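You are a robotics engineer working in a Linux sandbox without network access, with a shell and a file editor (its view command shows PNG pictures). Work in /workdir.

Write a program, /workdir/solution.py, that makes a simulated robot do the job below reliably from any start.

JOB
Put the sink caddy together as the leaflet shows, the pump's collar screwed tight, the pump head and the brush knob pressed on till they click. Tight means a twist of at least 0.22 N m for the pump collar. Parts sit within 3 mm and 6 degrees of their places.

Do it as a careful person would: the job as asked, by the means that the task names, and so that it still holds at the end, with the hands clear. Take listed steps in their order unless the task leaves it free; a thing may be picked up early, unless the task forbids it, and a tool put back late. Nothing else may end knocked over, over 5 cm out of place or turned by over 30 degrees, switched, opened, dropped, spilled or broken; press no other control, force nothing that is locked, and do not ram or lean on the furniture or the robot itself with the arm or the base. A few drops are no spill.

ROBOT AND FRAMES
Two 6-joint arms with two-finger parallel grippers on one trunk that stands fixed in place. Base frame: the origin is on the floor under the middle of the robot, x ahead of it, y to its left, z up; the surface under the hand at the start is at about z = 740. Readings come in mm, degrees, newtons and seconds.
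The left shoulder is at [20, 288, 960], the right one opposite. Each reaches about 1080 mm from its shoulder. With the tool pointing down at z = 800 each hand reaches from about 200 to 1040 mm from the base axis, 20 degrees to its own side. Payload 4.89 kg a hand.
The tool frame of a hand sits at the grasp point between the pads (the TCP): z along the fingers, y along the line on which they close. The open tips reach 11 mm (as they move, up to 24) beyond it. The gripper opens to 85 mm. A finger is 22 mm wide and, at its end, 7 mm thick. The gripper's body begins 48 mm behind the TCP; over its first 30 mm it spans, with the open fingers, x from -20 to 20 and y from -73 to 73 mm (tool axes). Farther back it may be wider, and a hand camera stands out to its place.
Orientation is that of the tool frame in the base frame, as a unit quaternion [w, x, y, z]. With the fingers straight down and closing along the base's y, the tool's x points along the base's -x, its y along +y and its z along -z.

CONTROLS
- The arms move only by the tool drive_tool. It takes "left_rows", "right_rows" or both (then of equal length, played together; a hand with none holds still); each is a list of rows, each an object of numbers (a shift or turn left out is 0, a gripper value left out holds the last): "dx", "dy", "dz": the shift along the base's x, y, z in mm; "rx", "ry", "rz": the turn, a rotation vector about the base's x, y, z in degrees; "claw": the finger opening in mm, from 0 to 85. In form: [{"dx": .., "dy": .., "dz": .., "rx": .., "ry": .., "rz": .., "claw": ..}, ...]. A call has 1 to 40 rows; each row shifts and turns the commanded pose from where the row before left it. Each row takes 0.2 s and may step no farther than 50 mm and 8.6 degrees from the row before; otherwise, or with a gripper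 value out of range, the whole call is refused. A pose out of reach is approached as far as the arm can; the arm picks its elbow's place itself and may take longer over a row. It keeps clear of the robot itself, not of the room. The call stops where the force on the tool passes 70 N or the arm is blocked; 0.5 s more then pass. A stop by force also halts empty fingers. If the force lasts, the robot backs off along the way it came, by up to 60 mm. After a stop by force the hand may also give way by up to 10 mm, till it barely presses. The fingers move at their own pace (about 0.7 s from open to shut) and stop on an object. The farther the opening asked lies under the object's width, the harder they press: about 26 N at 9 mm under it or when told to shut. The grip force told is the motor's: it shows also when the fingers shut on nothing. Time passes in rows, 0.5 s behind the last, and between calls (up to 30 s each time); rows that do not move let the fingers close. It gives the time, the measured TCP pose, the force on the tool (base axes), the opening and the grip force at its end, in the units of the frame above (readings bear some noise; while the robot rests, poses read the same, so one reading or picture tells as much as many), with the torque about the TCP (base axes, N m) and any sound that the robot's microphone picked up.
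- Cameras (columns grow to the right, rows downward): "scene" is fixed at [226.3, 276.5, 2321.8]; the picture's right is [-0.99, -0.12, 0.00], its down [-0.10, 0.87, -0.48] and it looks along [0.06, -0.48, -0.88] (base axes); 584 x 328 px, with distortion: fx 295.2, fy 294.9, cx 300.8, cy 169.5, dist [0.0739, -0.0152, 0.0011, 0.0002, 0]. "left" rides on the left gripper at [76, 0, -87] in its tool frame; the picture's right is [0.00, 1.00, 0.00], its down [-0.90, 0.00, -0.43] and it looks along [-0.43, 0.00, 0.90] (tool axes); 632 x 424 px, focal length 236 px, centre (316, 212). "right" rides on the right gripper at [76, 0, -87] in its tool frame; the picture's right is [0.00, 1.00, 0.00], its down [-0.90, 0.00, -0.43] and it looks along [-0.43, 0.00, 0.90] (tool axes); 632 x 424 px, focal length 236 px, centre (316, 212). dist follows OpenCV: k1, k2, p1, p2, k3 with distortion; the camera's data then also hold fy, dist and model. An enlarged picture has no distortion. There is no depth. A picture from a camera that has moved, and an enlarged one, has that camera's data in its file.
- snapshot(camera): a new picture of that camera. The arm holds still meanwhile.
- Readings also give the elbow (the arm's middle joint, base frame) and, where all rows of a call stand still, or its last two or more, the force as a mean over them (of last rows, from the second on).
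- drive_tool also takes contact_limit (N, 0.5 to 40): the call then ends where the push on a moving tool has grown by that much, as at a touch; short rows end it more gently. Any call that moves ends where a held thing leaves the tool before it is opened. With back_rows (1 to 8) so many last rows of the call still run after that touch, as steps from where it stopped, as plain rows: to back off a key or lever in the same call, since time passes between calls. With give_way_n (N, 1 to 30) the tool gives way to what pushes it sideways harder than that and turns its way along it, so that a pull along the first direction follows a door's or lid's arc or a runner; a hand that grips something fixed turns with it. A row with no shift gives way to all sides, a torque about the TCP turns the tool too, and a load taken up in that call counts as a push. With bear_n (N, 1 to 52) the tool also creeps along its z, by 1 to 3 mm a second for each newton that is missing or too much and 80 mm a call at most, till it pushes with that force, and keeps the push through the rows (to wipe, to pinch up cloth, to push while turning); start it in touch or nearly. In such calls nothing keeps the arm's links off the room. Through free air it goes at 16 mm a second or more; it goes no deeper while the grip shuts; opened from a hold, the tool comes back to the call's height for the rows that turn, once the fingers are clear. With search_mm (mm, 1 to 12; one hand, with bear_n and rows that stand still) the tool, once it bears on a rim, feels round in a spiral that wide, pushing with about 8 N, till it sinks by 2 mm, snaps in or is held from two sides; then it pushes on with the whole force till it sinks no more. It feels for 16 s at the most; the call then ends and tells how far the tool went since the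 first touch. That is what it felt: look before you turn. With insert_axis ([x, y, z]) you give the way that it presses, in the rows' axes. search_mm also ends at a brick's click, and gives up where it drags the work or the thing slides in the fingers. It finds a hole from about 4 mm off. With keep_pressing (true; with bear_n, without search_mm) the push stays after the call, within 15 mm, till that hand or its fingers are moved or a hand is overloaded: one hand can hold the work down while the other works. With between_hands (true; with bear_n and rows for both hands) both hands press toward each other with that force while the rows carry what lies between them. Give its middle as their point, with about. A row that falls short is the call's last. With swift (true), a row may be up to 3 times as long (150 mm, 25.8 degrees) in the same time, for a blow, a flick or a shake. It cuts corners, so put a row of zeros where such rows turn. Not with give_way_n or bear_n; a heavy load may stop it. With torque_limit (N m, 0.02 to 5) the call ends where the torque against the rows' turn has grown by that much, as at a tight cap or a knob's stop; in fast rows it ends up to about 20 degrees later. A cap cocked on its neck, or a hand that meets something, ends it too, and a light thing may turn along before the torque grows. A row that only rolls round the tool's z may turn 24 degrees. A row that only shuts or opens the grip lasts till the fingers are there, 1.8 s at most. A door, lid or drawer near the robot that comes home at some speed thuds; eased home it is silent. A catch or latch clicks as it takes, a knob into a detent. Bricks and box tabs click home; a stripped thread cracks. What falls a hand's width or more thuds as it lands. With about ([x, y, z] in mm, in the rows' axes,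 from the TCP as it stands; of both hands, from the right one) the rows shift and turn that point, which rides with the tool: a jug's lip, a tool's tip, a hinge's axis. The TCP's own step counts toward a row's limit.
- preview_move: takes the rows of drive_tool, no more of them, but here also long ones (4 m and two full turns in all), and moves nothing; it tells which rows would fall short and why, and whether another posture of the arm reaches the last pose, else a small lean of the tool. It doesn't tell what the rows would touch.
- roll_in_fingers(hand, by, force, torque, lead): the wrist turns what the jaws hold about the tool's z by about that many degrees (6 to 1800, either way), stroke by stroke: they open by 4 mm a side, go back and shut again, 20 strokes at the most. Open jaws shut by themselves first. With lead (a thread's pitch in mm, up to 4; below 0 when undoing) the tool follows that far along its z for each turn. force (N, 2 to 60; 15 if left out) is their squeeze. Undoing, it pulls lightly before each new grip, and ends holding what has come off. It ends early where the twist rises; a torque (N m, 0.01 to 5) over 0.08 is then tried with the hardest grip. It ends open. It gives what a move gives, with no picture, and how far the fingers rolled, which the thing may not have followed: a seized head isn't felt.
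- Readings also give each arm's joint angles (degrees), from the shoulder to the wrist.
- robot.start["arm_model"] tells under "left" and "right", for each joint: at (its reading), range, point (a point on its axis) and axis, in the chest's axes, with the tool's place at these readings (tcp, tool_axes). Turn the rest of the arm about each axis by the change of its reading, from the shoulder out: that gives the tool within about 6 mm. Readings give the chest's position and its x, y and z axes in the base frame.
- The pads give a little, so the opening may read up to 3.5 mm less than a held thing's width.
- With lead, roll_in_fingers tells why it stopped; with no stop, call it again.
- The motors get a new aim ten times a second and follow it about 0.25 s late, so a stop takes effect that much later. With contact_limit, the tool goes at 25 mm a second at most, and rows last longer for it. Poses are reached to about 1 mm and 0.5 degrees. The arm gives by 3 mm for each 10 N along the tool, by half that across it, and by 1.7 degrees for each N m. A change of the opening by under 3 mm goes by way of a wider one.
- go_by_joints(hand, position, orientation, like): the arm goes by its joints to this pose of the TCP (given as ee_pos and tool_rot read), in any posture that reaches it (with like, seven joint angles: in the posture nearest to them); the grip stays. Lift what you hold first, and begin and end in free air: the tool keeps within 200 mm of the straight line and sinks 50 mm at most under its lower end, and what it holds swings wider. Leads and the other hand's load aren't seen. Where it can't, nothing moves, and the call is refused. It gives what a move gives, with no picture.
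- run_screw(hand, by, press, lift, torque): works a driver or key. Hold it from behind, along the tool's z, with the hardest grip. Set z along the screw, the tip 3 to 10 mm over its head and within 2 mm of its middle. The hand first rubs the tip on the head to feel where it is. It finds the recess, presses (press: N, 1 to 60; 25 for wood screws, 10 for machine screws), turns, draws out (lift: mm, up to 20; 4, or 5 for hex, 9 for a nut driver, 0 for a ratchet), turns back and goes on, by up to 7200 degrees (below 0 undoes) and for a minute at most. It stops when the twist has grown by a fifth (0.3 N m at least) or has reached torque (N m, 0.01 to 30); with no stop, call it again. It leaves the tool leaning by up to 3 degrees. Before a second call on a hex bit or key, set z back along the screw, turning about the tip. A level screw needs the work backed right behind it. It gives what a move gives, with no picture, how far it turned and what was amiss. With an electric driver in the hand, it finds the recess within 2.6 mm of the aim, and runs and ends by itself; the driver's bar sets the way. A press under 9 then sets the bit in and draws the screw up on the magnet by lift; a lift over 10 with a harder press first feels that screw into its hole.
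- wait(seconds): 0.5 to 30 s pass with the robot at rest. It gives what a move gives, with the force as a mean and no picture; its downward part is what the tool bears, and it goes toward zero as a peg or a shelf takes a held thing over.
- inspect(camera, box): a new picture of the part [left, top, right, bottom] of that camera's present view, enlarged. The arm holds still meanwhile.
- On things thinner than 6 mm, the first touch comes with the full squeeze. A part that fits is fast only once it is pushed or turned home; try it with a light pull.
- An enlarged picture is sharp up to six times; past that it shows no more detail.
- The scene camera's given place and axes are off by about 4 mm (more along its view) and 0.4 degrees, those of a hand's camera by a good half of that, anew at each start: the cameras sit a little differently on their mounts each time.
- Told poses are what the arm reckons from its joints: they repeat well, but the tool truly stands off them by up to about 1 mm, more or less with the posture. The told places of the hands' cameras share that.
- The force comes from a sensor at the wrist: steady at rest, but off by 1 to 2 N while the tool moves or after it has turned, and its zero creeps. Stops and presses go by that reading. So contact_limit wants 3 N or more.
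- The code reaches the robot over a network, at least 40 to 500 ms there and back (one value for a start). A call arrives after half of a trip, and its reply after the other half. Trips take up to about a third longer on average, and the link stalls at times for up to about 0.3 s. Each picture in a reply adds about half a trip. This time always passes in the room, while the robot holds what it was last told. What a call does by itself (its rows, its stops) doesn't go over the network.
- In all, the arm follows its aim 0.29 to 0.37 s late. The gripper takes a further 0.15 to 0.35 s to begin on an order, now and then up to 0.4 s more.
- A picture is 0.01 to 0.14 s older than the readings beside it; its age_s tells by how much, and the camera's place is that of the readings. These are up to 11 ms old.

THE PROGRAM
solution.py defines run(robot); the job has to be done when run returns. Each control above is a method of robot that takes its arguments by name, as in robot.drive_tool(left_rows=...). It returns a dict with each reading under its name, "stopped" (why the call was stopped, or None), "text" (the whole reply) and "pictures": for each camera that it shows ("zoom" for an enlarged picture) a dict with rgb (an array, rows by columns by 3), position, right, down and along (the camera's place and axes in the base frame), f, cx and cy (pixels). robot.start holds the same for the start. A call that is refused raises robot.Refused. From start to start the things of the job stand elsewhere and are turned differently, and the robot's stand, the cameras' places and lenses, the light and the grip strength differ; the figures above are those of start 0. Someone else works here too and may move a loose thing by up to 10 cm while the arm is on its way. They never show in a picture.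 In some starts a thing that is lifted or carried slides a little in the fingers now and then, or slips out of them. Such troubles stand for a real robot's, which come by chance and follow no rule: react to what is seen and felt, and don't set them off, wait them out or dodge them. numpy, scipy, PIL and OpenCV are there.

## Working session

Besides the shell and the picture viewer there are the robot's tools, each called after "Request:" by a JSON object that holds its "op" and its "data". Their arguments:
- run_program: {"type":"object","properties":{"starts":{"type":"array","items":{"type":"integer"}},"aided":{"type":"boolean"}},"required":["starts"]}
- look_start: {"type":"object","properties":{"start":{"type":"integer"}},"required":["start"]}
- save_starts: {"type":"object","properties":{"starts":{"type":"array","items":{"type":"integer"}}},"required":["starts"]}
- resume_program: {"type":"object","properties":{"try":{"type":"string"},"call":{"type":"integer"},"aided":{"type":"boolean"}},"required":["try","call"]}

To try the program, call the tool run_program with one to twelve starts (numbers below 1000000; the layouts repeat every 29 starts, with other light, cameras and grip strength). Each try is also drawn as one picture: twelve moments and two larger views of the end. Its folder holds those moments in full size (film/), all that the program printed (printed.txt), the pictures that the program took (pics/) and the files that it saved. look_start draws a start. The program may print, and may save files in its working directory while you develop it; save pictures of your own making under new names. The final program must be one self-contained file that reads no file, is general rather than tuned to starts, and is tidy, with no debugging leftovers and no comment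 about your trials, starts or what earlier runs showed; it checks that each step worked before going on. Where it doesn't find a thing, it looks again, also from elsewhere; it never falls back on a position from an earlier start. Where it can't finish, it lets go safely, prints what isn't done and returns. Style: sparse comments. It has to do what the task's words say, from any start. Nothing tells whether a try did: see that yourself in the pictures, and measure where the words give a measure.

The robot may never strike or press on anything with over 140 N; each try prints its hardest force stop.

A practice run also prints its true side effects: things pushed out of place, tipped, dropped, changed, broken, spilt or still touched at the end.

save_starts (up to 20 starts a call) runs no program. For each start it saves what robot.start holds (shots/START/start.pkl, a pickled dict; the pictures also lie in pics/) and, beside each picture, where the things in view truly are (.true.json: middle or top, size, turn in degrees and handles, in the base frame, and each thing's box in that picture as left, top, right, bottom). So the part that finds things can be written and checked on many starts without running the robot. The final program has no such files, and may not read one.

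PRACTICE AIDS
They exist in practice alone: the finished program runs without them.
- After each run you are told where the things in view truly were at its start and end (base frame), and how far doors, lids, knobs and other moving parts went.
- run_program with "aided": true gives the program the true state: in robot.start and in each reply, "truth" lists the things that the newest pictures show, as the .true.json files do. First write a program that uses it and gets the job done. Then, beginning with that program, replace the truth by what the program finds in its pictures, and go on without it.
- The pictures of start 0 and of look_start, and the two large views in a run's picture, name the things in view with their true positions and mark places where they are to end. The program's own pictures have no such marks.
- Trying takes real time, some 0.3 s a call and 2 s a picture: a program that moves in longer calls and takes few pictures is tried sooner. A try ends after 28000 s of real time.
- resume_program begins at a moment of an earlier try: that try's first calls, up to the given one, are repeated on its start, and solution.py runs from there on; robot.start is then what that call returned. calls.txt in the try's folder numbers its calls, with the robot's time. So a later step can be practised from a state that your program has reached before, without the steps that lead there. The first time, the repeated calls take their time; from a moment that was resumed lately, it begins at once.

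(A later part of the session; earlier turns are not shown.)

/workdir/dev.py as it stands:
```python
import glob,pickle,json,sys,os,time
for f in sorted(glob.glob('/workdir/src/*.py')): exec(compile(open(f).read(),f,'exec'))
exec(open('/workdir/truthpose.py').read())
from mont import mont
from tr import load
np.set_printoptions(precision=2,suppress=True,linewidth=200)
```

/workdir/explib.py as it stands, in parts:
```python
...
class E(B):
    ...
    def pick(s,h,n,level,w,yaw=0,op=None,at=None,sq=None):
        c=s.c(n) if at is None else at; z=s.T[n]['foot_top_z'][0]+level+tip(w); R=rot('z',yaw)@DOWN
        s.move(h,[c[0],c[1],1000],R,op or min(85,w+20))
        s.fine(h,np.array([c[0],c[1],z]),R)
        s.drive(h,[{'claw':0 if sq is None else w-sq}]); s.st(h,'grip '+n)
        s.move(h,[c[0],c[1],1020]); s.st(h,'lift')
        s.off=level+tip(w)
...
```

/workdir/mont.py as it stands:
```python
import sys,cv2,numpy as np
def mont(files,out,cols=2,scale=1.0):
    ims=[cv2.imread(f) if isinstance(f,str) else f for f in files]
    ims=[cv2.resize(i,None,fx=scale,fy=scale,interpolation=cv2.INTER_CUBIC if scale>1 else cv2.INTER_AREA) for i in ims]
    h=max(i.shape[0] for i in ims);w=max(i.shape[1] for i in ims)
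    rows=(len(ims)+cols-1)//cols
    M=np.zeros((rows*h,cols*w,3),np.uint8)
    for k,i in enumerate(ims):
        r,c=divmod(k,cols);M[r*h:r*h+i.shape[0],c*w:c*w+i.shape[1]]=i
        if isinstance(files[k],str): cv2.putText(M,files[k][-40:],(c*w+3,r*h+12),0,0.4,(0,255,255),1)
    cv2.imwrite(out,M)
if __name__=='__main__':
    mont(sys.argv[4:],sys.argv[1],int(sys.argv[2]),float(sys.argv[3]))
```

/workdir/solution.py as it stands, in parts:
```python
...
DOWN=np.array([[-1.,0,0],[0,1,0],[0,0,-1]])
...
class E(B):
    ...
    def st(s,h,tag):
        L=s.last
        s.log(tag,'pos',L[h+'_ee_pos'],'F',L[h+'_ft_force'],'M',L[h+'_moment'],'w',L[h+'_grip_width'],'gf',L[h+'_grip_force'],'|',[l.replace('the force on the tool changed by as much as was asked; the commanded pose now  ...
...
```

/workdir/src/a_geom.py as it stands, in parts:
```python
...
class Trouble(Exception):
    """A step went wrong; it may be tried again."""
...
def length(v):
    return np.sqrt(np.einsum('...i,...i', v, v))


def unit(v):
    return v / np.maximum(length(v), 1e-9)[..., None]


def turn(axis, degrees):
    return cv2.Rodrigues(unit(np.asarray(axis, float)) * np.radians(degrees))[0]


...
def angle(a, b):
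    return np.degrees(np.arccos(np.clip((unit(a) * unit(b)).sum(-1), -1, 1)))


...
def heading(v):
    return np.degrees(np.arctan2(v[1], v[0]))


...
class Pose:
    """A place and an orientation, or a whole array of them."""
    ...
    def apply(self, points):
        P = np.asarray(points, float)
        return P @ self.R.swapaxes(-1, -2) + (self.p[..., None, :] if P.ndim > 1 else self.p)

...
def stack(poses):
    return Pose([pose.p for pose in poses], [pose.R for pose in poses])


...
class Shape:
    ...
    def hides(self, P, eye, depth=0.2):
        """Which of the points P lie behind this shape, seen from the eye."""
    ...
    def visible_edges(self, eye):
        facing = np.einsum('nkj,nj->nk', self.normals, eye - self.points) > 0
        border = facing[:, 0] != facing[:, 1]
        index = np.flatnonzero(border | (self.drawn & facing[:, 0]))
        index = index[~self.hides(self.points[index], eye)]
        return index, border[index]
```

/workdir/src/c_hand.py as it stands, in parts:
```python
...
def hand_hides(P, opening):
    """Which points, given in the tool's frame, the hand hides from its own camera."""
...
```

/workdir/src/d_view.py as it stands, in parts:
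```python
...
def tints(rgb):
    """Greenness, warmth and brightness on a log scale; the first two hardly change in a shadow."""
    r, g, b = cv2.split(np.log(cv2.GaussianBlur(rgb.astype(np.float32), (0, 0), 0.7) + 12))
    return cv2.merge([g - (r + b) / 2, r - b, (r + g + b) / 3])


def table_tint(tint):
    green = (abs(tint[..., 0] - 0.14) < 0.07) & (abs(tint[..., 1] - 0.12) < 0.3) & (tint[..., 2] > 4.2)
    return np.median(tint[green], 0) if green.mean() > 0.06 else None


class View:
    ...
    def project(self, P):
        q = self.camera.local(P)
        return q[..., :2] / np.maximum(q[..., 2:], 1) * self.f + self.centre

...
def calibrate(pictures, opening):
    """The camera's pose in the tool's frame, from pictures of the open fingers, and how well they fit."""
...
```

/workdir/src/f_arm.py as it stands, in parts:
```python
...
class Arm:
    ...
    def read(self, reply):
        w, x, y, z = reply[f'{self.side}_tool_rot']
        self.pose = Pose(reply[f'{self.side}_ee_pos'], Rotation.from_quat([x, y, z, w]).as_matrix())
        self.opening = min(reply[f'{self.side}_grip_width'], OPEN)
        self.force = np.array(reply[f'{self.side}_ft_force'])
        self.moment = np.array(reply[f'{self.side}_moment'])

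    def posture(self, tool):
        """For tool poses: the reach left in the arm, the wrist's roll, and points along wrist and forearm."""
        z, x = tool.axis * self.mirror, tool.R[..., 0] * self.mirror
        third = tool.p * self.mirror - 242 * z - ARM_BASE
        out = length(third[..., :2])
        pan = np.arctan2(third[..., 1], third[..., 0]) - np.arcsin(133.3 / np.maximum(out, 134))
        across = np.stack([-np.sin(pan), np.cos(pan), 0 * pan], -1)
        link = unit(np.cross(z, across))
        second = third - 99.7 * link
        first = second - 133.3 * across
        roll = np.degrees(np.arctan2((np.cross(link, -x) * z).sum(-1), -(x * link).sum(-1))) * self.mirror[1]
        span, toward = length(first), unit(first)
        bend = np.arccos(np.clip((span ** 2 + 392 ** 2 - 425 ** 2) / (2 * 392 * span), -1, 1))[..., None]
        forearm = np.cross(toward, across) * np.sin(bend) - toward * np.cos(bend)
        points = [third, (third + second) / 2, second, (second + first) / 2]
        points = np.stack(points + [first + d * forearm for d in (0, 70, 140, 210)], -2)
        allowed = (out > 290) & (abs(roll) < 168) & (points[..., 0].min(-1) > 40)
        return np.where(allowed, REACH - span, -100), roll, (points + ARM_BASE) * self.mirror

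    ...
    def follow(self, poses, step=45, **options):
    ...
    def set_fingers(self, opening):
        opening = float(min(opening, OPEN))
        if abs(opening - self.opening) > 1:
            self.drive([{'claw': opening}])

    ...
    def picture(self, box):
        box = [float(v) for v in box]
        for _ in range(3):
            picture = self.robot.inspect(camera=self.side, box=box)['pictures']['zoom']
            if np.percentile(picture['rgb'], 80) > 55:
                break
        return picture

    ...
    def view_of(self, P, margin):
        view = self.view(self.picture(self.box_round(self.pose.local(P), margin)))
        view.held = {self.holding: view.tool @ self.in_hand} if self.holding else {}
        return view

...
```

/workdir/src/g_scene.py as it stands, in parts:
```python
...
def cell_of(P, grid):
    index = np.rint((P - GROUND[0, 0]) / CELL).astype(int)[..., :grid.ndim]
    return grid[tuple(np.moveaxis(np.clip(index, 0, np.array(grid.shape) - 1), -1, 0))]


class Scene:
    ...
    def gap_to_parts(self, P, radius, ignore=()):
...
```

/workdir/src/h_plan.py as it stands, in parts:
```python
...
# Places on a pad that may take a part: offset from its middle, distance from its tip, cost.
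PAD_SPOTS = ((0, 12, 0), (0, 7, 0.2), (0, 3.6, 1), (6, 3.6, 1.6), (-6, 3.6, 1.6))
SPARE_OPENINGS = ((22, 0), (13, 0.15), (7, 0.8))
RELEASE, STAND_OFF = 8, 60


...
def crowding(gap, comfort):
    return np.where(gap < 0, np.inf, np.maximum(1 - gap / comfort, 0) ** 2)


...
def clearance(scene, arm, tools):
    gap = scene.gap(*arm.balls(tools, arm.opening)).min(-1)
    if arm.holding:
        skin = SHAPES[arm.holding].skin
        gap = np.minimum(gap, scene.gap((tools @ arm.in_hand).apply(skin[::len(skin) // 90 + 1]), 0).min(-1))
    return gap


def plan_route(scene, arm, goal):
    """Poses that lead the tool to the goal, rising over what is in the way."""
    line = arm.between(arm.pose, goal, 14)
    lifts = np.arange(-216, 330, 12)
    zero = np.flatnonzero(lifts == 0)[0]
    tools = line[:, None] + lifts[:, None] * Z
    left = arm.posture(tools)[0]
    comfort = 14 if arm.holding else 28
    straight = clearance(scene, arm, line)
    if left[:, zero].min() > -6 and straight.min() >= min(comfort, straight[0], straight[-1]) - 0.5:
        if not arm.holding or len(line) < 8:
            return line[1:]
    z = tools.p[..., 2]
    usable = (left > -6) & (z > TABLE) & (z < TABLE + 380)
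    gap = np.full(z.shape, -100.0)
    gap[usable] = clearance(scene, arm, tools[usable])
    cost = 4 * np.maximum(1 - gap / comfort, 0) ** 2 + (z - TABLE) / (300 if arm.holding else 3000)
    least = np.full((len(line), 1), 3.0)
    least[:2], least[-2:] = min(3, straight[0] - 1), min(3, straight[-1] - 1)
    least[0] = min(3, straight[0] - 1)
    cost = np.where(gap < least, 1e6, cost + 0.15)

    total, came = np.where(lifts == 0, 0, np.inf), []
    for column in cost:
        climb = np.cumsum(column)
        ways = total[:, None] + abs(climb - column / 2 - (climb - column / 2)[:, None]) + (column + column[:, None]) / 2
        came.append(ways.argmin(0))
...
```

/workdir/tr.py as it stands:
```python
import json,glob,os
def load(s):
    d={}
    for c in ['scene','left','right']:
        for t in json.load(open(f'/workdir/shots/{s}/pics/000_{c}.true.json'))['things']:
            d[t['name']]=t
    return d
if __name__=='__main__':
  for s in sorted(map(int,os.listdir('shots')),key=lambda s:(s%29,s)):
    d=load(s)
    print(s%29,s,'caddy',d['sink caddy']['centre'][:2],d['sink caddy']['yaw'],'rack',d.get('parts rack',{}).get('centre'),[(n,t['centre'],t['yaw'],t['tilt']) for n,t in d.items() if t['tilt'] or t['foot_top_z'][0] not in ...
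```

```bash
cd /workdir; sed -i 's/(6, 3.6, 1.6), (-6, 3.6, 1.6)/(7, 3.4, 1.6), (-7, 3.4, 1.6)/' src/h_plan.py
cat >> src/h_plan.py <<'E'


def viewpoints(scene, arm, P, own, like=None, earlier=()):
    """Tool poses from which the hand's camera sees the points P of the parts named own, best first, with costs."""
    middle = (P.min(0) + P.max(0)) / 2
    P = P[np.linspace(0, len(P) - 1, 14).astype(int)]
    outward = heading(middle - ARM_BASE * arm.mirror)
    turns = [like.R] if like is not None else []
    if arm.holding:
        turns += [turn(Z, a) @ like.R for a in (-90, -45, 45, 90)]
    else:
        leans = [(0, 0), (20, 0), (38, 0), (25, 60), (25, -60)]
        turns += [arm.pose.R] + [turn(Z, outward + side) @ turn(Y, -lean) @ turn(Z, roll - side) @ DOWN
                                 for (lean, side), roll in product(leans, (0, -55, 55, -110, 110, 160))]
    near = 62 + 1.1 * length(P - middle).max()
    offsets = np.array(list(product((0, 42, 84), (0, -58, 58), near + np.array([-25, 0, 45, 110, 190]))))
    tools = stack([Pose(middle - R @ offset, R) for R in turns for offset in offsets])
    tools = tools[(arm.posture(tools)[0] > 2) & (tools.p[:, 2] < TABLE + 360)]
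    if not len(tools):
        return []
    cost = 2 * crowding(clearance(scene, arm, tools) - 8, 20)
    tools, cost = tools[np.isfinite(cost)], cost[np.isfinite(cost)]

    eyes, local = tools.apply(CAMERA.p), tools.local(P).reshape(-1, 3)
    q = CAMERA.local(local)
    hidden = hand_hides(local, arm.opening) | (abs(q[:, :2]) * FOCAL > 0.46 * PICTURE * q[:, 2:]).any(1)
    if arm.holding:
        hidden |= SHAPES[arm.holding].hides(arm.in_hand.local(local), arm.in_hand.local(CAMERA.p), -3)
        cost += (tools.p[:, 2] - TABLE) / 100 + np.maximum(70 - cell_of(tools.p, scene.inland), 0) / 25
    rays = P[:, None] + unit(eyes[:, None] - P)[:, :, None] * np.geomspace(5, 150, 14)[:, None]
    hidden = hidden.reshape(-1, len(P)) | (scene.gap_to_parts(rays, 0, own) < 0).any(2)

    sight, start = eyes - middle, arm.pose if like is None else like
    turning = np.degrees(np.arccos(np.clip((np.einsum('nij,ij->n', tools.R, start.R) - 1) / 2, -1, 1)))
    cost += 6 * hidden.mean(1) + length(sight) / 120 + ((angle(sight, Z) - 30) / 20) ** 2
    cost += length(tools.p - start.p) / 400 + turning / 90
    for view in earlier:
        cost += np.maximum(32 - angle(sight, view.camera.p - middle), 0) / 6
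    return [(cost[k], tools[k]) for k in np.argsort(cost)[:6]]
E
cat > src/j_job.py <<'E'


# ---------------------------------------------------------------- the job

SURVEY = ((440, 130), (600, 110), (780, 110), (780, 350), (610, 350), (450, 360))
SURVEY_BOXES = ((20, 15, 350, 236), (282, 15, 612, 236))


class Job:
    def __init__(self, robot):
        self.robot = robot
        self.arms = [Arm(robot, 'left'), Arm(robot, 'right')]
        self.scene = Scene()
        self.poses = self.scene.poses
        self.overview = []

    def park(self, arm):
        rest = Pose(np.array([390, -440, 1060]) * arm.mirror, turn(Y, -15) @ DOWN)
        if length(arm.pose.p - rest.p) > 20:
            self.travel(arm, rest)

    def travel(self, arm, goal):
        route = plan_route(self.scene, arm, goal)
        if route is None:
            raise Trouble(f'no clear way for the {arm.side} hand')
        arm.follow(route, 20 if arm.holding else 45)

    def take_turn(self, arm):
        self.park(self.arms[arm is self.arms[0]])

    def survey(self):
        views = []
        for arm in self.arms:
            self.take_turn(arm)
            arm.set_fingers(OPEN)
            for x, y in SURVEY:
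                pose = Pose(np.array([x, -y, 1045]) * arm.mirror, turn(Y, -15) @ DOWN)
                if cell_of(pose.p + 130 * X, self.scene.inland) < -90 or clearance(self.scene, arm, pose) < 15:
                    continue
                self.travel(arm, pose)
                if arm.calibration < 0.8 and cell_of(pose.p + 330 * X, self.scene.inland) > 0:
                    arm.calibrate()
                views += [(arm, arm.view(arm.picture(box))) for box in SURVEY_BOXES]
        for arm, view in views:
            view.camera = view.tool @ arm.mount
        self.overview = [view for _, view in views]

    def look(self, arm, P, own, like=None, earlier=()):
        """Goes to where the points P can be seen and takes a picture of them."""
        for _, tool in viewpoints(self.scene, arm, P, own, like, earlier):
            route = plan_route(self.scene, arm, tool)
            if route is not None:
                arm.follow(route, 20 if arm.holding else 45)
                return arm.view_of(P, 14)
        raise Trouble(f'cannot get a view of the {own[0]}')
E
cat > devlog.py <<'E'


import pickle, time
NAMES={'sink caddy':'caddy','parts rack':'rack','soap bottle':'bottle','neck seal':'seal','pump barrel':'barrel','pump spring':'spring','pump piston':'piston','pump collar':'collar','pump head':'head','brush cup':'cup','brush head':'brush','brush knob':'knob','drain grid':'grid','sponge fin':'fin'}
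class Dev:
    truth={}; views=[]; f=open('log.txt','w'); t=0; calls=0; t0=time.time(); fresh=()
def log(*a): print('%d/%.0f/%.0f'%(Dev.calls,Dev.t,time.time()-Dev.t0),*a,file=Dev.f,flush=True)
np.set_printoptions(precision=1,suppress=True,linewidth=200)
def true_pose(n):
    t=Dev.truth[n]; R=turn(Z,t['yaw'])@turn(Y,t['tilt'])
    return Pose(np.array(t['centre'])-R@SHAPES[n].middle,R)
class Spy:
    def __init__(s,robot): s.r=robot; s.start=robot.start; s.Refused=robot.Refused; s.take(robot.start)
    def take(s,r):
        Dev.t=r.get('time_s',Dev.t)
        if r.get('pictures'):
            new={NAMES[t['name']]:t for t in r.get('truth') or [] if t['name'] in NAMES}
            Dev.truth={**Dev.truth,**new}; Dev.fresh=tuple(new)
        return r
    def __getattr__(s,k):
        def call(**a):
            Dev.calls+=1
            r=s.take(getattr(s.r,k)(**a))
            if r.get('heard') or (r.get('stopped') and 'asked' not in r['stopped']): log('  !',r.get('heard'),r.get('stopped'))
            return r
        return call
_view=Arm.view
def _logged_view(self,picture):
    v=_view(self,picture); v.id=len(Dev.views); v.side=self.side; v.truth=Dev.truth; v.fresh=Dev.fresh; v.call=Dev.calls
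    Dev.views.append(v); return v
Arm.view=_logged_view
def pp(p): return (np.array(p.p),np.array(p.R))
def dump(**extra):
    out=[dict(png=cv2.imencode('.png',v.rgb)[1],f=v.f,cx=v.centre[0]+.5,cy=v.centre[1]+.5,tool=pp(v.tool),camera=pp(v.camera),opening=v.opening,side=v.side,truth=v.truth,fresh=v.fresh,call=v.call,held={n:pp(p) for n,p in v.held.items()},tag=getattr(v,'tag','')) for v in Dev.views]
    pickle.dump(dict(views=out,**extra),open('data.pkl','wb'))
E
cat > collect.py <<'E'
def run(robot):
    robot=Spy(robot); job=Job(robot)
    try:
        start=[a.view(robot.start['pictures'][a.side]) for a in job.arms]
        job.scene.map(start)
        job.survey()
        for v in job.overview: v.tag='survey'
        log('survey',len(job.overview),[(round(a.calibration,2),a.mount.p) for a in job.arms])
        job.poses.update({n:true_pose(n) for n in Dev.truth})
        job.scene.map(job.overview)
        side={n:min(job.arms,key=lambda a:length(p.p*a.mirror-ARM_BASE)) for n,p in job.poses.items()}
        for arm in job.arms[::-1]:
            job.take_turn(arm)
            for n in sorted([n for n in side if side[n] is arm],key=lambda n:job.poses[n].p[1]):
                vs=[]
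                for k in range(2):
                    try:
                        vs.append(job.look(arm,job.poses[n].apply(SHAPES[n].skin),(n,),None,vs)); vs[-1].tag=n
                        log(n,arm.pose.p,arm.pose.axis)
                    except Trouble as t: log('trouble',n,t)
                    if length(true_pose(n).p-job.poses[n].p)>3: log('MOVED',n,true_pose(n).p-job.poses[n].p); job.poses[n]=true_pose(n)
    finally: dump()
E
cat src/*.py devlog.py collect.py > solution.py; python3 -m py_compile solution.py
```

```text
(no output)
```

Request:
{"op": "run_program", "data": {"starts": [93,96], "aided": true}}

```text
start 93: the program crashed; ended at 0 s after 0 calls; force stops 0; side effects: none; picture: runs/024_start93/film.png
truly, at the start (base frame, mm): sink caddy middle [800.0, -29.0, 756.0], turned -136.0 degrees; drain grid middle [838.0, -157.0, 756.0], turned -29.0 degrees; sponge fin middle [1000.0, 97.0, 799.0], turned -136.0 degrees; brush cup middle [734.0, -210.0, 758.0], turned 152.0 degrees; brush head middle [627.0, -19.0, 769.0], turned -41.0 degrees; soap bottle middle [969.0, -45.0, 794.0], turned 42.0 degrees; neck seal middle [777.0, 91.0, 744.0], turned -154.0 degrees; pump barrel middle [1047.0, 48.0, 814.0], turned -136.0 degrees; pump spring middle [945.0, 236.0, 757.0], turned 95.0 degrees; pump piston middle [903.0, -92.0, 765.0], turned -2.0 degrees; brush knob middle [647.0, -119.0, 763.0], turned 120.0 degrees; pump collar middle [792.0, 193.0, 754.0], turned -47.0 degrees; pump head middle [896.0, 177.0, 751.0], turned -39.0 degrees; leaflet middle [995.0, -268.0, 873.0], turned -127.0 degrees
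truly, at the end (base frame, mm): sink caddy middle [800.0, -29.0, 756.0], turned -136.0 degrees; drain grid middle [838.0, -157.0, 756.0], turned -29.0 degrees; sponge fin middle [1000.0, 97.0, 799.0], turned -136.0 degrees; brush cup middle [734.0, -210.0, 758.0], turned 152.0 degrees; brush head middle [627.0, -19.0, 769.0], turned -41.0 degrees; soap bottle middle [969.0, -45.0, 794.0], turned 42.0 degrees; neck seal middle [777.0, 91.0, 744.0], turned -154.0 degrees; pump barrel middle [1047.0, 48.0, 814.0], turned -136.0 degrees; pump spring middle [945.0, 236.0, 757.0], turned 95.0 degrees; pump piston middle [903.0, -92.0, 765.0], turned -2.0 degrees; brush knob middle [647.0, -119.0, 763.0], turned 120.0 degrees; pump collar middle [792.0, 193.0, 754.0], turned -47.0 degrees; pump head middle [896.0, 177.0, 751.0], turned -39.0 degrees; leaflet middle [995.0, -268.0, 873.0], turned -127.0 degrees
Traceback (most recent call last):
  File "solution.py", line 1022, in run
    job.survey()
    ~~~~~~~~~~^^
  File "solution.py", line 960, in survey
    self.take_turn(arm)
    ~~~~~~~~~~~~~~^^^^^
  File "solution.py", line 955, in take_turn
    self.park(self.arms[arm is self.arms[0]])
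    ~~~~~~~~~^^^^^^^^^^^^^^^^^^^^^^^^^^^^^^^^
  File "solution.py", line 946, in park
    self.travel(arm, rest)
    ~~~~~~~~~~~^^^^^^^^^^^
  File "solution.py", line 951, in travel
    raise Trouble(f'no clear way for the {arm.side} hand')
<run_path>.Trouble: no clear way for the right hand

start 96: the program crashed; ended at 0 s after 0 calls; force stops 0; side effects: none; picture: runs/024_start96/film.png
truly, at the start (base frame, mm): sink caddy middle [780.0, -140.0, 756.0], turned -90.0 degrees; drain grid middle [661.0, -337.0, 756.0], turned 154.0 degrees; sponge fin middle [889.0, 43.0, 799.0], turned -55.0 degrees; brush cup middle [881.0, -356.0, 758.0], turned 32.0 degrees; brush head middle [963.0, -224.0, 769.0], turned -100.0 degrees; soap bottle middle [651.0, -114.0, 794.0], turned -105.0 degrees; neck seal middle [682.0, -26.0, 744.0], turned 16.0 degrees; pump barrel middle [945.0, 82.0, 814.0], turned -55.0 degrees; pump spring middle [711.0, -36.0, 746.0], turned -109.0 degrees; pump piston middle [735.0, 17.0, 765.0], turned -109.0 degrees; brush knob middle [763.0, -338.0, 763.0], turned -44.0 degrees; pump collar middle [634.0, 52.0, 754.0], turned -22.0 degrees; pump head middle [895.0, -125.0, 751.0], turned 38.0 degrees; cracked seal middle [700.0, 370.0, 745.0], turned -90.0 degrees; new seal middle [700.0, 460.0, 745.0], turned -90.0 degrees; scrap tray middle [860.0, 400.0, 752.0], turned -90.0 degrees
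truly, at the end (base frame, mm): sink caddy middle [780.0, -140.0, 756.0], turned -90.0 degrees; drain grid middle [661.0, -337.0, 756.0], turned 154.0 degrees; sponge fin middle [889.0, 43.0, 799.0], turned -55.0 degrees; brush cup middle [881.0, -356.0, 758.0], turned 32.0 degrees; brush head middle [963.0, -224.0, 769.0], turned -100.0 degrees; soap bottle middle [651.0, -114.0, 794.0], turned -105.0 degrees; neck seal middle [682.0, -26.0, 744.0], turned 16.0 degrees; pump barrel middle [945.0, 82.0, 814.0], turned -55.0 degrees; pump spring middle [711.0, -36.0, 746.0], turned -109.0 degrees; pump piston middle [735.0, 17.0, 765.0], turned -109.0 degrees; brush knob middle [763.0, -338.0, 763.0], turned -44.0 degrees; pump collar middle [634.0, 52.0, 754.0], turned -22.0 degrees; pump head middle [895.0, -125.0, 751.0], turned 38.0 degrees; cracked seal middle [700.0, 370.0, 745.0], turned -90.0 degrees; new seal middle [700.0, 460.0, 745.0], turned -90.0 degrees; scrap tray middle [860.0, 400.0, 752.0], turned -90.0 degrees
Traceback (most recent call last):
  File "solution.py", line 1022, in run
    job.survey()
    ~~~~~~~~~~^^
  File "solution.py", line 960, in survey
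    self.take_turn(arm)
    ~~~~~~~~~~~~~~^^^^^
  File "solution.py", line 955, in take_turn
    self.park(self.arms[arm is self.arms[0]])
    ~~~~~~~~~^^^^^^^^^^^^^^^^^^^^^^^^^^^^^^^^
  File "solution.py", line 946, in park
    self.travel(arm, rest)
    ~~~~~~~~~~~^^^^^^^^^^^
  File "solution.py", line 951, in travel
    raise Trouble(f'no clear way for the {arm.side} hand')
<run_path>.Trouble: no clear way for the right hand
```

```bash
cd /workdir; for d in $(ls -d runs/* | tail -2); do cut -c1-200 $d/log.txt | head -40; done
```

```text
(no output)
```

```bash
cd /workdir; sed -i 's/allowed = (out > 290) & (abs(roll) < 168) & (points\[..., 0\].min(-1) > 40)/allowed = (out > 250) \& (abs(roll) < 168) \& (third[..., 0] > 150)/' src/f_arm.py
cat > mock.py <<'E'
import numpy as np, pickle, runpy, sys, os
from scipy.spatial.transform import Rotation as Rot
from tr import load
class Mock:
    class Refused(Exception): pass
    def __init__(s,k):
        s.start=pickle.load(open(f'/workdir/shots/{k}/start.pkl','rb')); s.start['truth']=list(load(k).values()); s.st={a:b for a,b in s.start.items() if a!='pictures'}; s.st['stopped']=None
    def drive_tool(s,**k):
        for h in('left','right'):
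            rows=k.get(h+'_rows') or []
            assert len(rows)<=40
            for r in rows:
                d=np.array([r.get(a,0) for a in('dx','dy','dz','rx','ry','rz')],float); assert np.linalg.norm(d[:3])<=50 and np.linalg.norm(d[3:])<=8.6
                s.st[h+'_ee_pos']=np.array(s.st[h+'_ee_pos'])+d[:3]; w,x,y,z=s.st[h+'_tool_rot']
                x,y,z,w=(Rot.from_rotvec(d[3:],degrees=True)*Rot.from_quat([x,y,z,w])).as_quat(); s.st[h+'_tool_rot']=[w,x,y,z]
                s.st[h+'_grip_width']=r.get('claw',s.st[h+'_grip_width']); s.st['time_s']+=.2
        return dict(s.st)
    def inspect(s,camera,box):
        p=dict(s.start['pictures'][camera]); w,x,y,z=s.st[camera+'_tool_rot']
        A=Rot.from_quat([x,y,z,w]).as_matrix()@np.array([[0,1,0],[-.9022,0,-.4314],[-.4314,0,.9022]]).T
        k=632/(box[2]-box[0]); p.update(right=A[:,0],down=A[:,1],along=A[:,2],f=235.6*k,cx=(316-box[0])*k,cy=(212-box[1])*k,rgb=np.full((424,632,3),(140,160,130),np.uint8))
        return dict(s.st,pictures={'zoom':p})
os.makedirs('/tmp/mock',exist_ok=True); m=Mock(int(sys.argv[1])); os.chdir('/tmp/mock')
runpy.run_path('/workdir/solution.py')['run'](m)
E
cat src/*.py devlog.py collect.py > solution.py; for k in 6 9; do python3 mock.py $k 2>&1 | tail -5; cut -c1-150 /tmp/mock/log.txt | head -40; done
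```

```text
50/45/1 survey 20 [(np.float64(0.0), array([ 76.,  -0., -87.])), (np.float64(0.0), array([ 76.,  -0., -87.]))]
52/51/3 cup [ 755.5 -210.   840. ] [ 0.3 -0.  -1. ]
54/53/3 cup [ 806.5 -219.2  842.5] [ 0.1  0.4 -0.9]
56/54/3 grid [ 869.6 -186.5  851.3] [ 0.1  0.4 -0.9]
58/56/3 grid [ 826.8 -100.6  860. ] [ 0.3  0.1 -0.9]
60/58/4 knob [ 718.9 -156.   853.6] [ 0.3  0.1 -0.9]
62/60/4 knob [681.9 -46.1 853.6] [ 0.3  0.1 -0.9]
64/64/4 piston [919.  -85.8 840.6] [ 0.3  0.1 -0.9]
66/66/4 piston [906.6 -92.7 864.4] [ 0.1  0.4 -0.9]
68/68/4 bottle [915.1 -39.1 910. ] [ 0.1  0.4 -0.9]
70/70/4 bottle [947.6   8.9 929.4] [ 0.6  0.2 -0.8]
72/74/5 caddy [746.3 -57.4 922.9] [ 0.3  0.2 -0.9]
74/76/5 caddy [770.5  -6.1 934.6] [ 0.4 -0.2 -0.9]
76/78/5 brush [694.6  15.4 871.7] [ 0.4 -0.2 -0.9]
78/80/5 brush [640.9 -87.3 876. ] [ 0.4 -0.2 -0.9]
82/98/5 barrel [1013.2   60.7  996.7] [ 0.6 -0.2 -0.8]
84/100/5 barrel [1014.9   24.6  919.1] [ 0.6 -0.2 -0.8]
86/104/5 seal [799.7  83.6 829.9] [ 0.6 -0.2 -0.8]
88/105/6 seal [854.5  66.1 825.3] [ 0.3  0.2 -0.9]
90/108/6 fin [972.7 143.5 900.1] [ 0.3  0.2 -0.9]
92/111/6 fin [1001.1   95.2  913.7] [ 0.6 -0.2 -0.8]
94/114/6 head [871.9 113.2 832.4] [ 0.6 -0.2 -0.8]
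96/116/6 head [939.3 163.9 837.2] [ 0.3 -0.1 -0.9]
98/119/7 collar [783.5 159.6 821.2] [ 0.3 -0.1 -0.9]
100/120/7 collar [865.4 163.8 844.1] [ 0.1 -0.4 -0.9]
102/122/7 spring [908.2 169.7 845.9] [ 0.1 -0.4 -0.9]
104/123/7 spring [914.6 225.4 819.8] [ 0.1 -0.4 -0.9]
62/43/1 survey 24 [(np.float64(0.0), array([ 76.,  -0., -87.])), (np.float64(0.0), array([ 76.,  -0., -87.]))]
64/51/3 cup [ 902.5 -356.   840. ] [ 0.3  0.  -1. ]
66/53/3 cup [ 957.4 -352.3  857.9] [ 0.2 -0.3 -0.9]
68/55/3 knob [ 841.3 -337.1  855.8] [ 0.2 -0.3 -0.9]
70/57/4 knob [ 751.2 -410.1  860.1] [ 0.2 -0.3 -0.9]
72/59/4 grid [ 661.9 -332.2  860.2] [ 0.2 -0.3 -0.9]
74/61/4 grid [ 667.  -335.4  860.1] [ 0.3  0.  -0.9]
76/67/4 brush [ 976.2 -222.3  855.4] [ 0.3  0.  -0.9]
78/69/4 brush [ 968.2 -220.   856.1] [ 0.1  0.4 -0.9]
80/72/5 caddy [ 757.1 -211.5  917. ] [ 0.1  0.4 -0.9]
82/74/5 caddy [739.2 -93.7 937.2] [ 0.3  0.1 -0.9]
84/78/5 head [ 909.9 -118.9  827. ] [ 0.3  0.1 -0.9]
86/79/5 head [ 967.4 -128.2  828.2] [ 0.1  0.4 -0.9]
88/83/5 bottle [ 721.3 -134.   908. ] [ 0.1  0.4 -0.9]
90/86/6 bottle [627.1 -61.  908.1] [ 0.3  0.2 -0.9]
92/88/6 seal [701.  -16.2 808.2] [ 0.3  0.2 -0.9]
94/90/6 seal [754.5 -17.9 832.4] [-0.   0.4 -0.9]
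96/91/6 spring [716.7   4.9 827.5] [-0.   0.4 -0.9]
98/93/6 spring [753.9  56.6 802.7] [-0.  0. -1.]
103/112/7 piston [758.7  17.  838.8] [ 0.3  0.  -1. ]
105/114/7 piston [771.5  25.  832.9] [-0.  -0.4 -0.9]
107/116/7 fin [860.2  36.  901.5] [-0.  -0.4 -0.9]
109/119/7 fin [891.5  40.3 897.9] [ 0.3  0.2 -0.9]
111/122/8 collar [708.3  25.1 844.1] [ 0.3  0.2 -0.9]
113/124/8 collar [648.5 124.4 848.4] [ 0.3  0.2 -0.9]
115/129/8 barrel [948.  146.2 938.7] [ 0.3  0.2 -0.9]
117/132/8 barrel [939.5 208.9 888.9] [ 0.1 -0.4 -0.9]
```

```bash
cd /workdir; python3 - <<'E'
s=open('src/h_plan.py').read()
s=s.replace('''        if not arm.holding or len(line) < 8:
            return line[1:]
''','''        if length((goal.p - arm.pose.p)[:2]) < 70 or (not arm.holding and line.p[:, 2].min() > ALOFT - 10):
            return line[1:]
''')
s=s.replace('''    cost = 4 * np.maximum(1 - gap / comfort, 0) ** 2 + (z - TABLE) / (300 if arm.holding else 3000)
''','''    cost = 4 * np.maximum(1 - gap / comfort, 0) ** 2
    cost += (z - TABLE) / 300 if arm.holding else np.maximum(ALOFT - z, 0) / 60
''')
s=s.replace('''        cost += (tools.p[:, 2] - TABLE) / 100 + np.maximum(70 - cell_of(tools.p, scene.inland), 0) / 25
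''','''        cost += (tools.p[:, 2] - TABLE) / 100 + np.maximum(70 - cell_of(tools.p, scene.inland), 0) / 25
    else:
        cost += np.maximum(ALOFT - tools.p[:, 2], 0) / 25
''')
s=s.replace('''RELEASE, STAND_OFF = 8, 60
''','''RELEASE, STAND_OFF, ALOFT = 8, 60, TABLE + 145
''').replace("np.array([-25, 0, 45, 110, 190])","np.array([-25, 0, 35, 70, 120, 190])")
open('src/h_plan.py','w').write(s)
s=open('collect.py').read()
s=s.replace("        job.scene.map(job.overview)","        job.poses.setdefault('rack',job.poses['fin']@Pose((-25,30,-22)))\n        job.scene.map(job.overview)").replace("(round(a.calibration,2),a.mount.p)","(round(float(a.calibration),2),a.mount.p)")
open('collect.py','w').write(s)
E
cat src/*.py devlog.py collect.py > solution.py; for k in 12 22 0; do python3 mock.py $k 2>&1 | tail -5; grep -c . /tmp/mock/log.txt; grep trouble /tmp/mock/log.txt; done
```

```text
29
              ~~~~~~~~~^^^
  File "/workdir/solution.py", line 994, in true_pose
    t=Dev.truth[n]; R=turn(Z,t['yaw'])@turn(Y,t['tilt'])
      ~~~~~~~~~^^^
KeyError: 'rack'
18
29
```

Request:
{"op": "run_program", "data": {"starts": [93,96], "aided": true}}

```text
start 93: the program ran to its end; ended at 174 s after 94 calls; force stops 0; side effects: none; picture: runs/025_start93/film.png
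truly, at the start (base frame, mm): sink caddy middle [800.0, -29.0, 756.0], turned -136.0 degrees; drain grid middle [838.0, -157.0, 756.0], turned -29.0 degrees; sponge fin middle [1000.0, 97.0, 799.0], turned -136.0 degrees; brush cup middle [734.0, -210.0, 758.0], turned 152.0 degrees; brush head middle [627.0, -19.0, 769.0], turned -41.0 degrees; soap bottle middle [969.0, -45.0, 794.0], turned 42.0 degrees; neck seal middle [777.0, 91.0, 744.0], turned -154.0 degrees; pump barrel middle [1047.0, 48.0, 814.0], turned -136.0 degrees; pump spring middle [945.0, 236.0, 757.0], turned 95.0 degrees; pump piston middle [903.0, -92.0, 765.0], turned -2.0 degrees; brush knob middle [647.0, -119.0, 763.0], turned 120.0 degrees; pump collar middle [792.0, 193.0, 754.0], turned -47.0 degrees; pump head middle [896.0, 177.0, 751.0], turned -39.0 degrees; leaflet middle [995.0, -268.0, 873.0], turned -127.0 degrees
truly, at the end (base frame, mm): sink caddy middle [800.0, -29.0, 756.0], turned -136.0 degrees; drain grid middle [838.0, -157.0, 756.0], turned -29.0 degrees; sponge fin middle [1000.0, 97.0, 799.0], turned -136.0 degrees; brush cup middle [734.0, -210.0, 758.0], turned 152.0 degrees; brush head middle [627.0, -19.0, 769.0], turned -41.0 degrees; soap bottle middle [969.0, -45.0, 794.0], turned 42.0 degrees; neck seal middle [777.0, 91.0, 744.0], turned -154.0 degrees; pump barrel middle [1047.0, 48.0, 814.0], turned -136.0 degrees; pump spring middle [945.0, 236.0, 757.0], turned 95.0 degrees; pump piston middle [903.0, -92.0, 765.0], turned -2.0 degrees; brush knob middle [647.0, -119.0, 763.0], turned 120.0 degrees; pump collar middle [792.0, 193.0, 754.0], turned -47.0 degrees; pump head middle [896.0, 177.0, 751.0], turned -39.0 degrees; cracked seal middle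 [1110.0, 403.0, 745.0], turned -135.0 degrees; new seal middle [1174.0, 467.0, 745.0], turned -135.0 degrees; parts rack middle [1044.0, 87.0, 770.0], turned -136.0 degrees

start 96: the program ran to its end; ended at 182 s after 101 calls; force stops 0; side effects: none; picture: runs/025_start96/film.png
truly, at the start (base frame, mm): sink caddy middle [780.0, -140.0, 756.0], turned -90.0 degrees; drain grid middle [661.0, -337.0, 756.0], turned 154.0 degrees; sponge fin middle [889.0, 43.0, 799.0], turned -55.0 degrees; brush cup middle [881.0, -356.0, 758.0], turned 32.0 degrees; brush head middle [963.0, -224.0, 769.0], turned -100.0 degrees; soap bottle middle [651.0, -114.0, 794.0], turned -105.0 degrees; neck seal middle [682.0, -26.0, 744.0], turned 16.0 degrees; pump barrel middle [945.0, 82.0, 814.0], turned -55.0 degrees; pump spring middle [711.0, -36.0, 746.0], turned -109.0 degrees; pump piston middle [735.0, 17.0, 765.0], turned -109.0 degrees; brush knob middle [763.0, -338.0, 763.0], turned -44.0 degrees; pump collar middle [634.0, 52.0, 754.0], turned -22.0 degrees; pump head middle [895.0, -125.0, 751.0], turned 38.0 degrees; cracked seal middle [700.0, 370.0, 745.0], turned -90.0 degrees; new seal middle [700.0, 460.0, 745.0], turned -90.0 degrees; scrap tray middle [860.0, 400.0, 752.0], turned -90.0 degrees
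truly, at the end (base frame, mm): sink caddy middle [780.0, -140.0, 756.0], turned -90.0 degrees; drain grid middle [661.0, -337.0, 756.0], turned 154.0 degrees; sponge fin middle [889.0, 43.0, 799.0], turned -55.0 degrees; brush cup middle [881.0, -356.0, 758.0], turned 32.0 degrees; brush head middle [963.0, -224.0, 769.0], turned -100.0 degrees; soap bottle middle [651.0, -114.0, 794.0], turned -105.0 degrees; neck seal middle [682.0, -26.0, 744.0], turned 16.0 degrees; pump barrel middle [945.0, 82.0, 814.0], turned -55.0 degrees; pump spring middle [711.0, -36.0, 746.0], turned -109.0 degrees; pump piston middle [735.0, 17.0, 765.0], turned -109.0 degrees; brush knob middle [763.0, -338.0, 763.0], turned -44.0 degrees; pump collar middle [634.0, 52.0, 754.0], turned -22.0 degrees; pump head middle [895.0, -125.0, 751.0], turned 38.0 degrees; parts rack middle [906.0, 85.0, 770.0], turned -55.0 degrees; scrap tray middle [860.0, 400.0, 752.0], turned -90.0 degrees; cracked seal middle [700.0, 370.0, 745.0], turned -90.0 degrees
```

```bash
cd /workdir; for d in $(ls -d runs/* | tail -2); do grep -E "survey|trouble|!|MOVED" $d/log.txt | cut -c1-200; tail -1 $d/log.txt; done
```

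```text
36/56/76 survey 20 [(0.88, array([ 78.5,   0.8, -88.7])), (0.83, array([ 77.2,   1.5, -86.3]))]
94/174/207 spring [969.4 340.3 879.6] [ 0.1 -0.4 -0.9]
42/61/82 survey 24 [(0.91, array([ 75.7,   0.6, -89.2])), (0.88, array([ 72.3,  -2. , -83.9]))]
101/182/205 rack [848.6  85.7 900.9] [-0.  0. -1.]
```

```bash
cd /workdir; cat >> dev.py <<'E'
def tp(t,n):
    R=turn(Z,t['yaw'])@turn(Y,t['tilt']); return Pose(np.array(t['centre'])-R@SHAPES[n].middle,R)
def load_views(d,pick=lambda r:True):
    D=pickle.load(open(d+'/data.pkl','rb')); out=[]; tint={}
    for side in('left','right'):
        ts=[table_tint(tints(cv2.imdecode(r['png'],1))) for r in D['views'] if r['side']==side and r['tag']=='survey']
        ts=[t for t in ts if t is not None]; tint[side]=np.median(ts,0) if ts else None
    for i,r in enumerate(D['views']):
        if not pick(r): continue
        tool=Pose(*r['tool']); v=View(dict(rgb=cv2.imdecode(r['png'],1),f=r['f'],cx=r['cx'],cy=r['cy']),tool,tool.inv()@Pose(*r['camera']),r['opening'],tint[r['side']])
        v.id=i; v.tag=r['tag']; v.side=r['side']; v.truth=r['truth']; v.fresh=r['fresh']; v.call=r['call']; v.held={n:Pose(*p) for n,p in r['held'].items()}; out.append(v)
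    return out,D
def overlay(v,poses,flip=True,scale=1):
    im=cv2.resize(v.rgb[...,::-1],None,fx=scale,fy=scale,interpolation=cv2.INTER_CUBIC)
    for n,p in poses.items():
        sh=SHAPES[n]; idx,b=sh.visible_edges(p.local(v.camera.p))
        for u in (v.project(p.apply(sh.points[idx]))+.5)*scale-.5: cv2.circle(im,(int(round(u[0]*16)),int(round(u[1]*16))),14,(255,0,255),-1,cv2.LINE_AA,4) if abs(u).max()<3000 else 0
    im=im[::-1,::-1].copy() if flip else im
    cv2.putText(im,'%s %s'%(getattr(v,'id',''),getattr(v,'tag','')),(4,22),0,.8,(0,255,255),2)
    return im
E
cat > t8.py <<'E'
exec(open('dev.py').read())
V,D=load_views('runs/025_start96')
mont([overlay(v,{}) for v in V if v.tag=='survey'],'view/a.png',4,.6)
E
python3 t8.py
```

```text
(no output)
```

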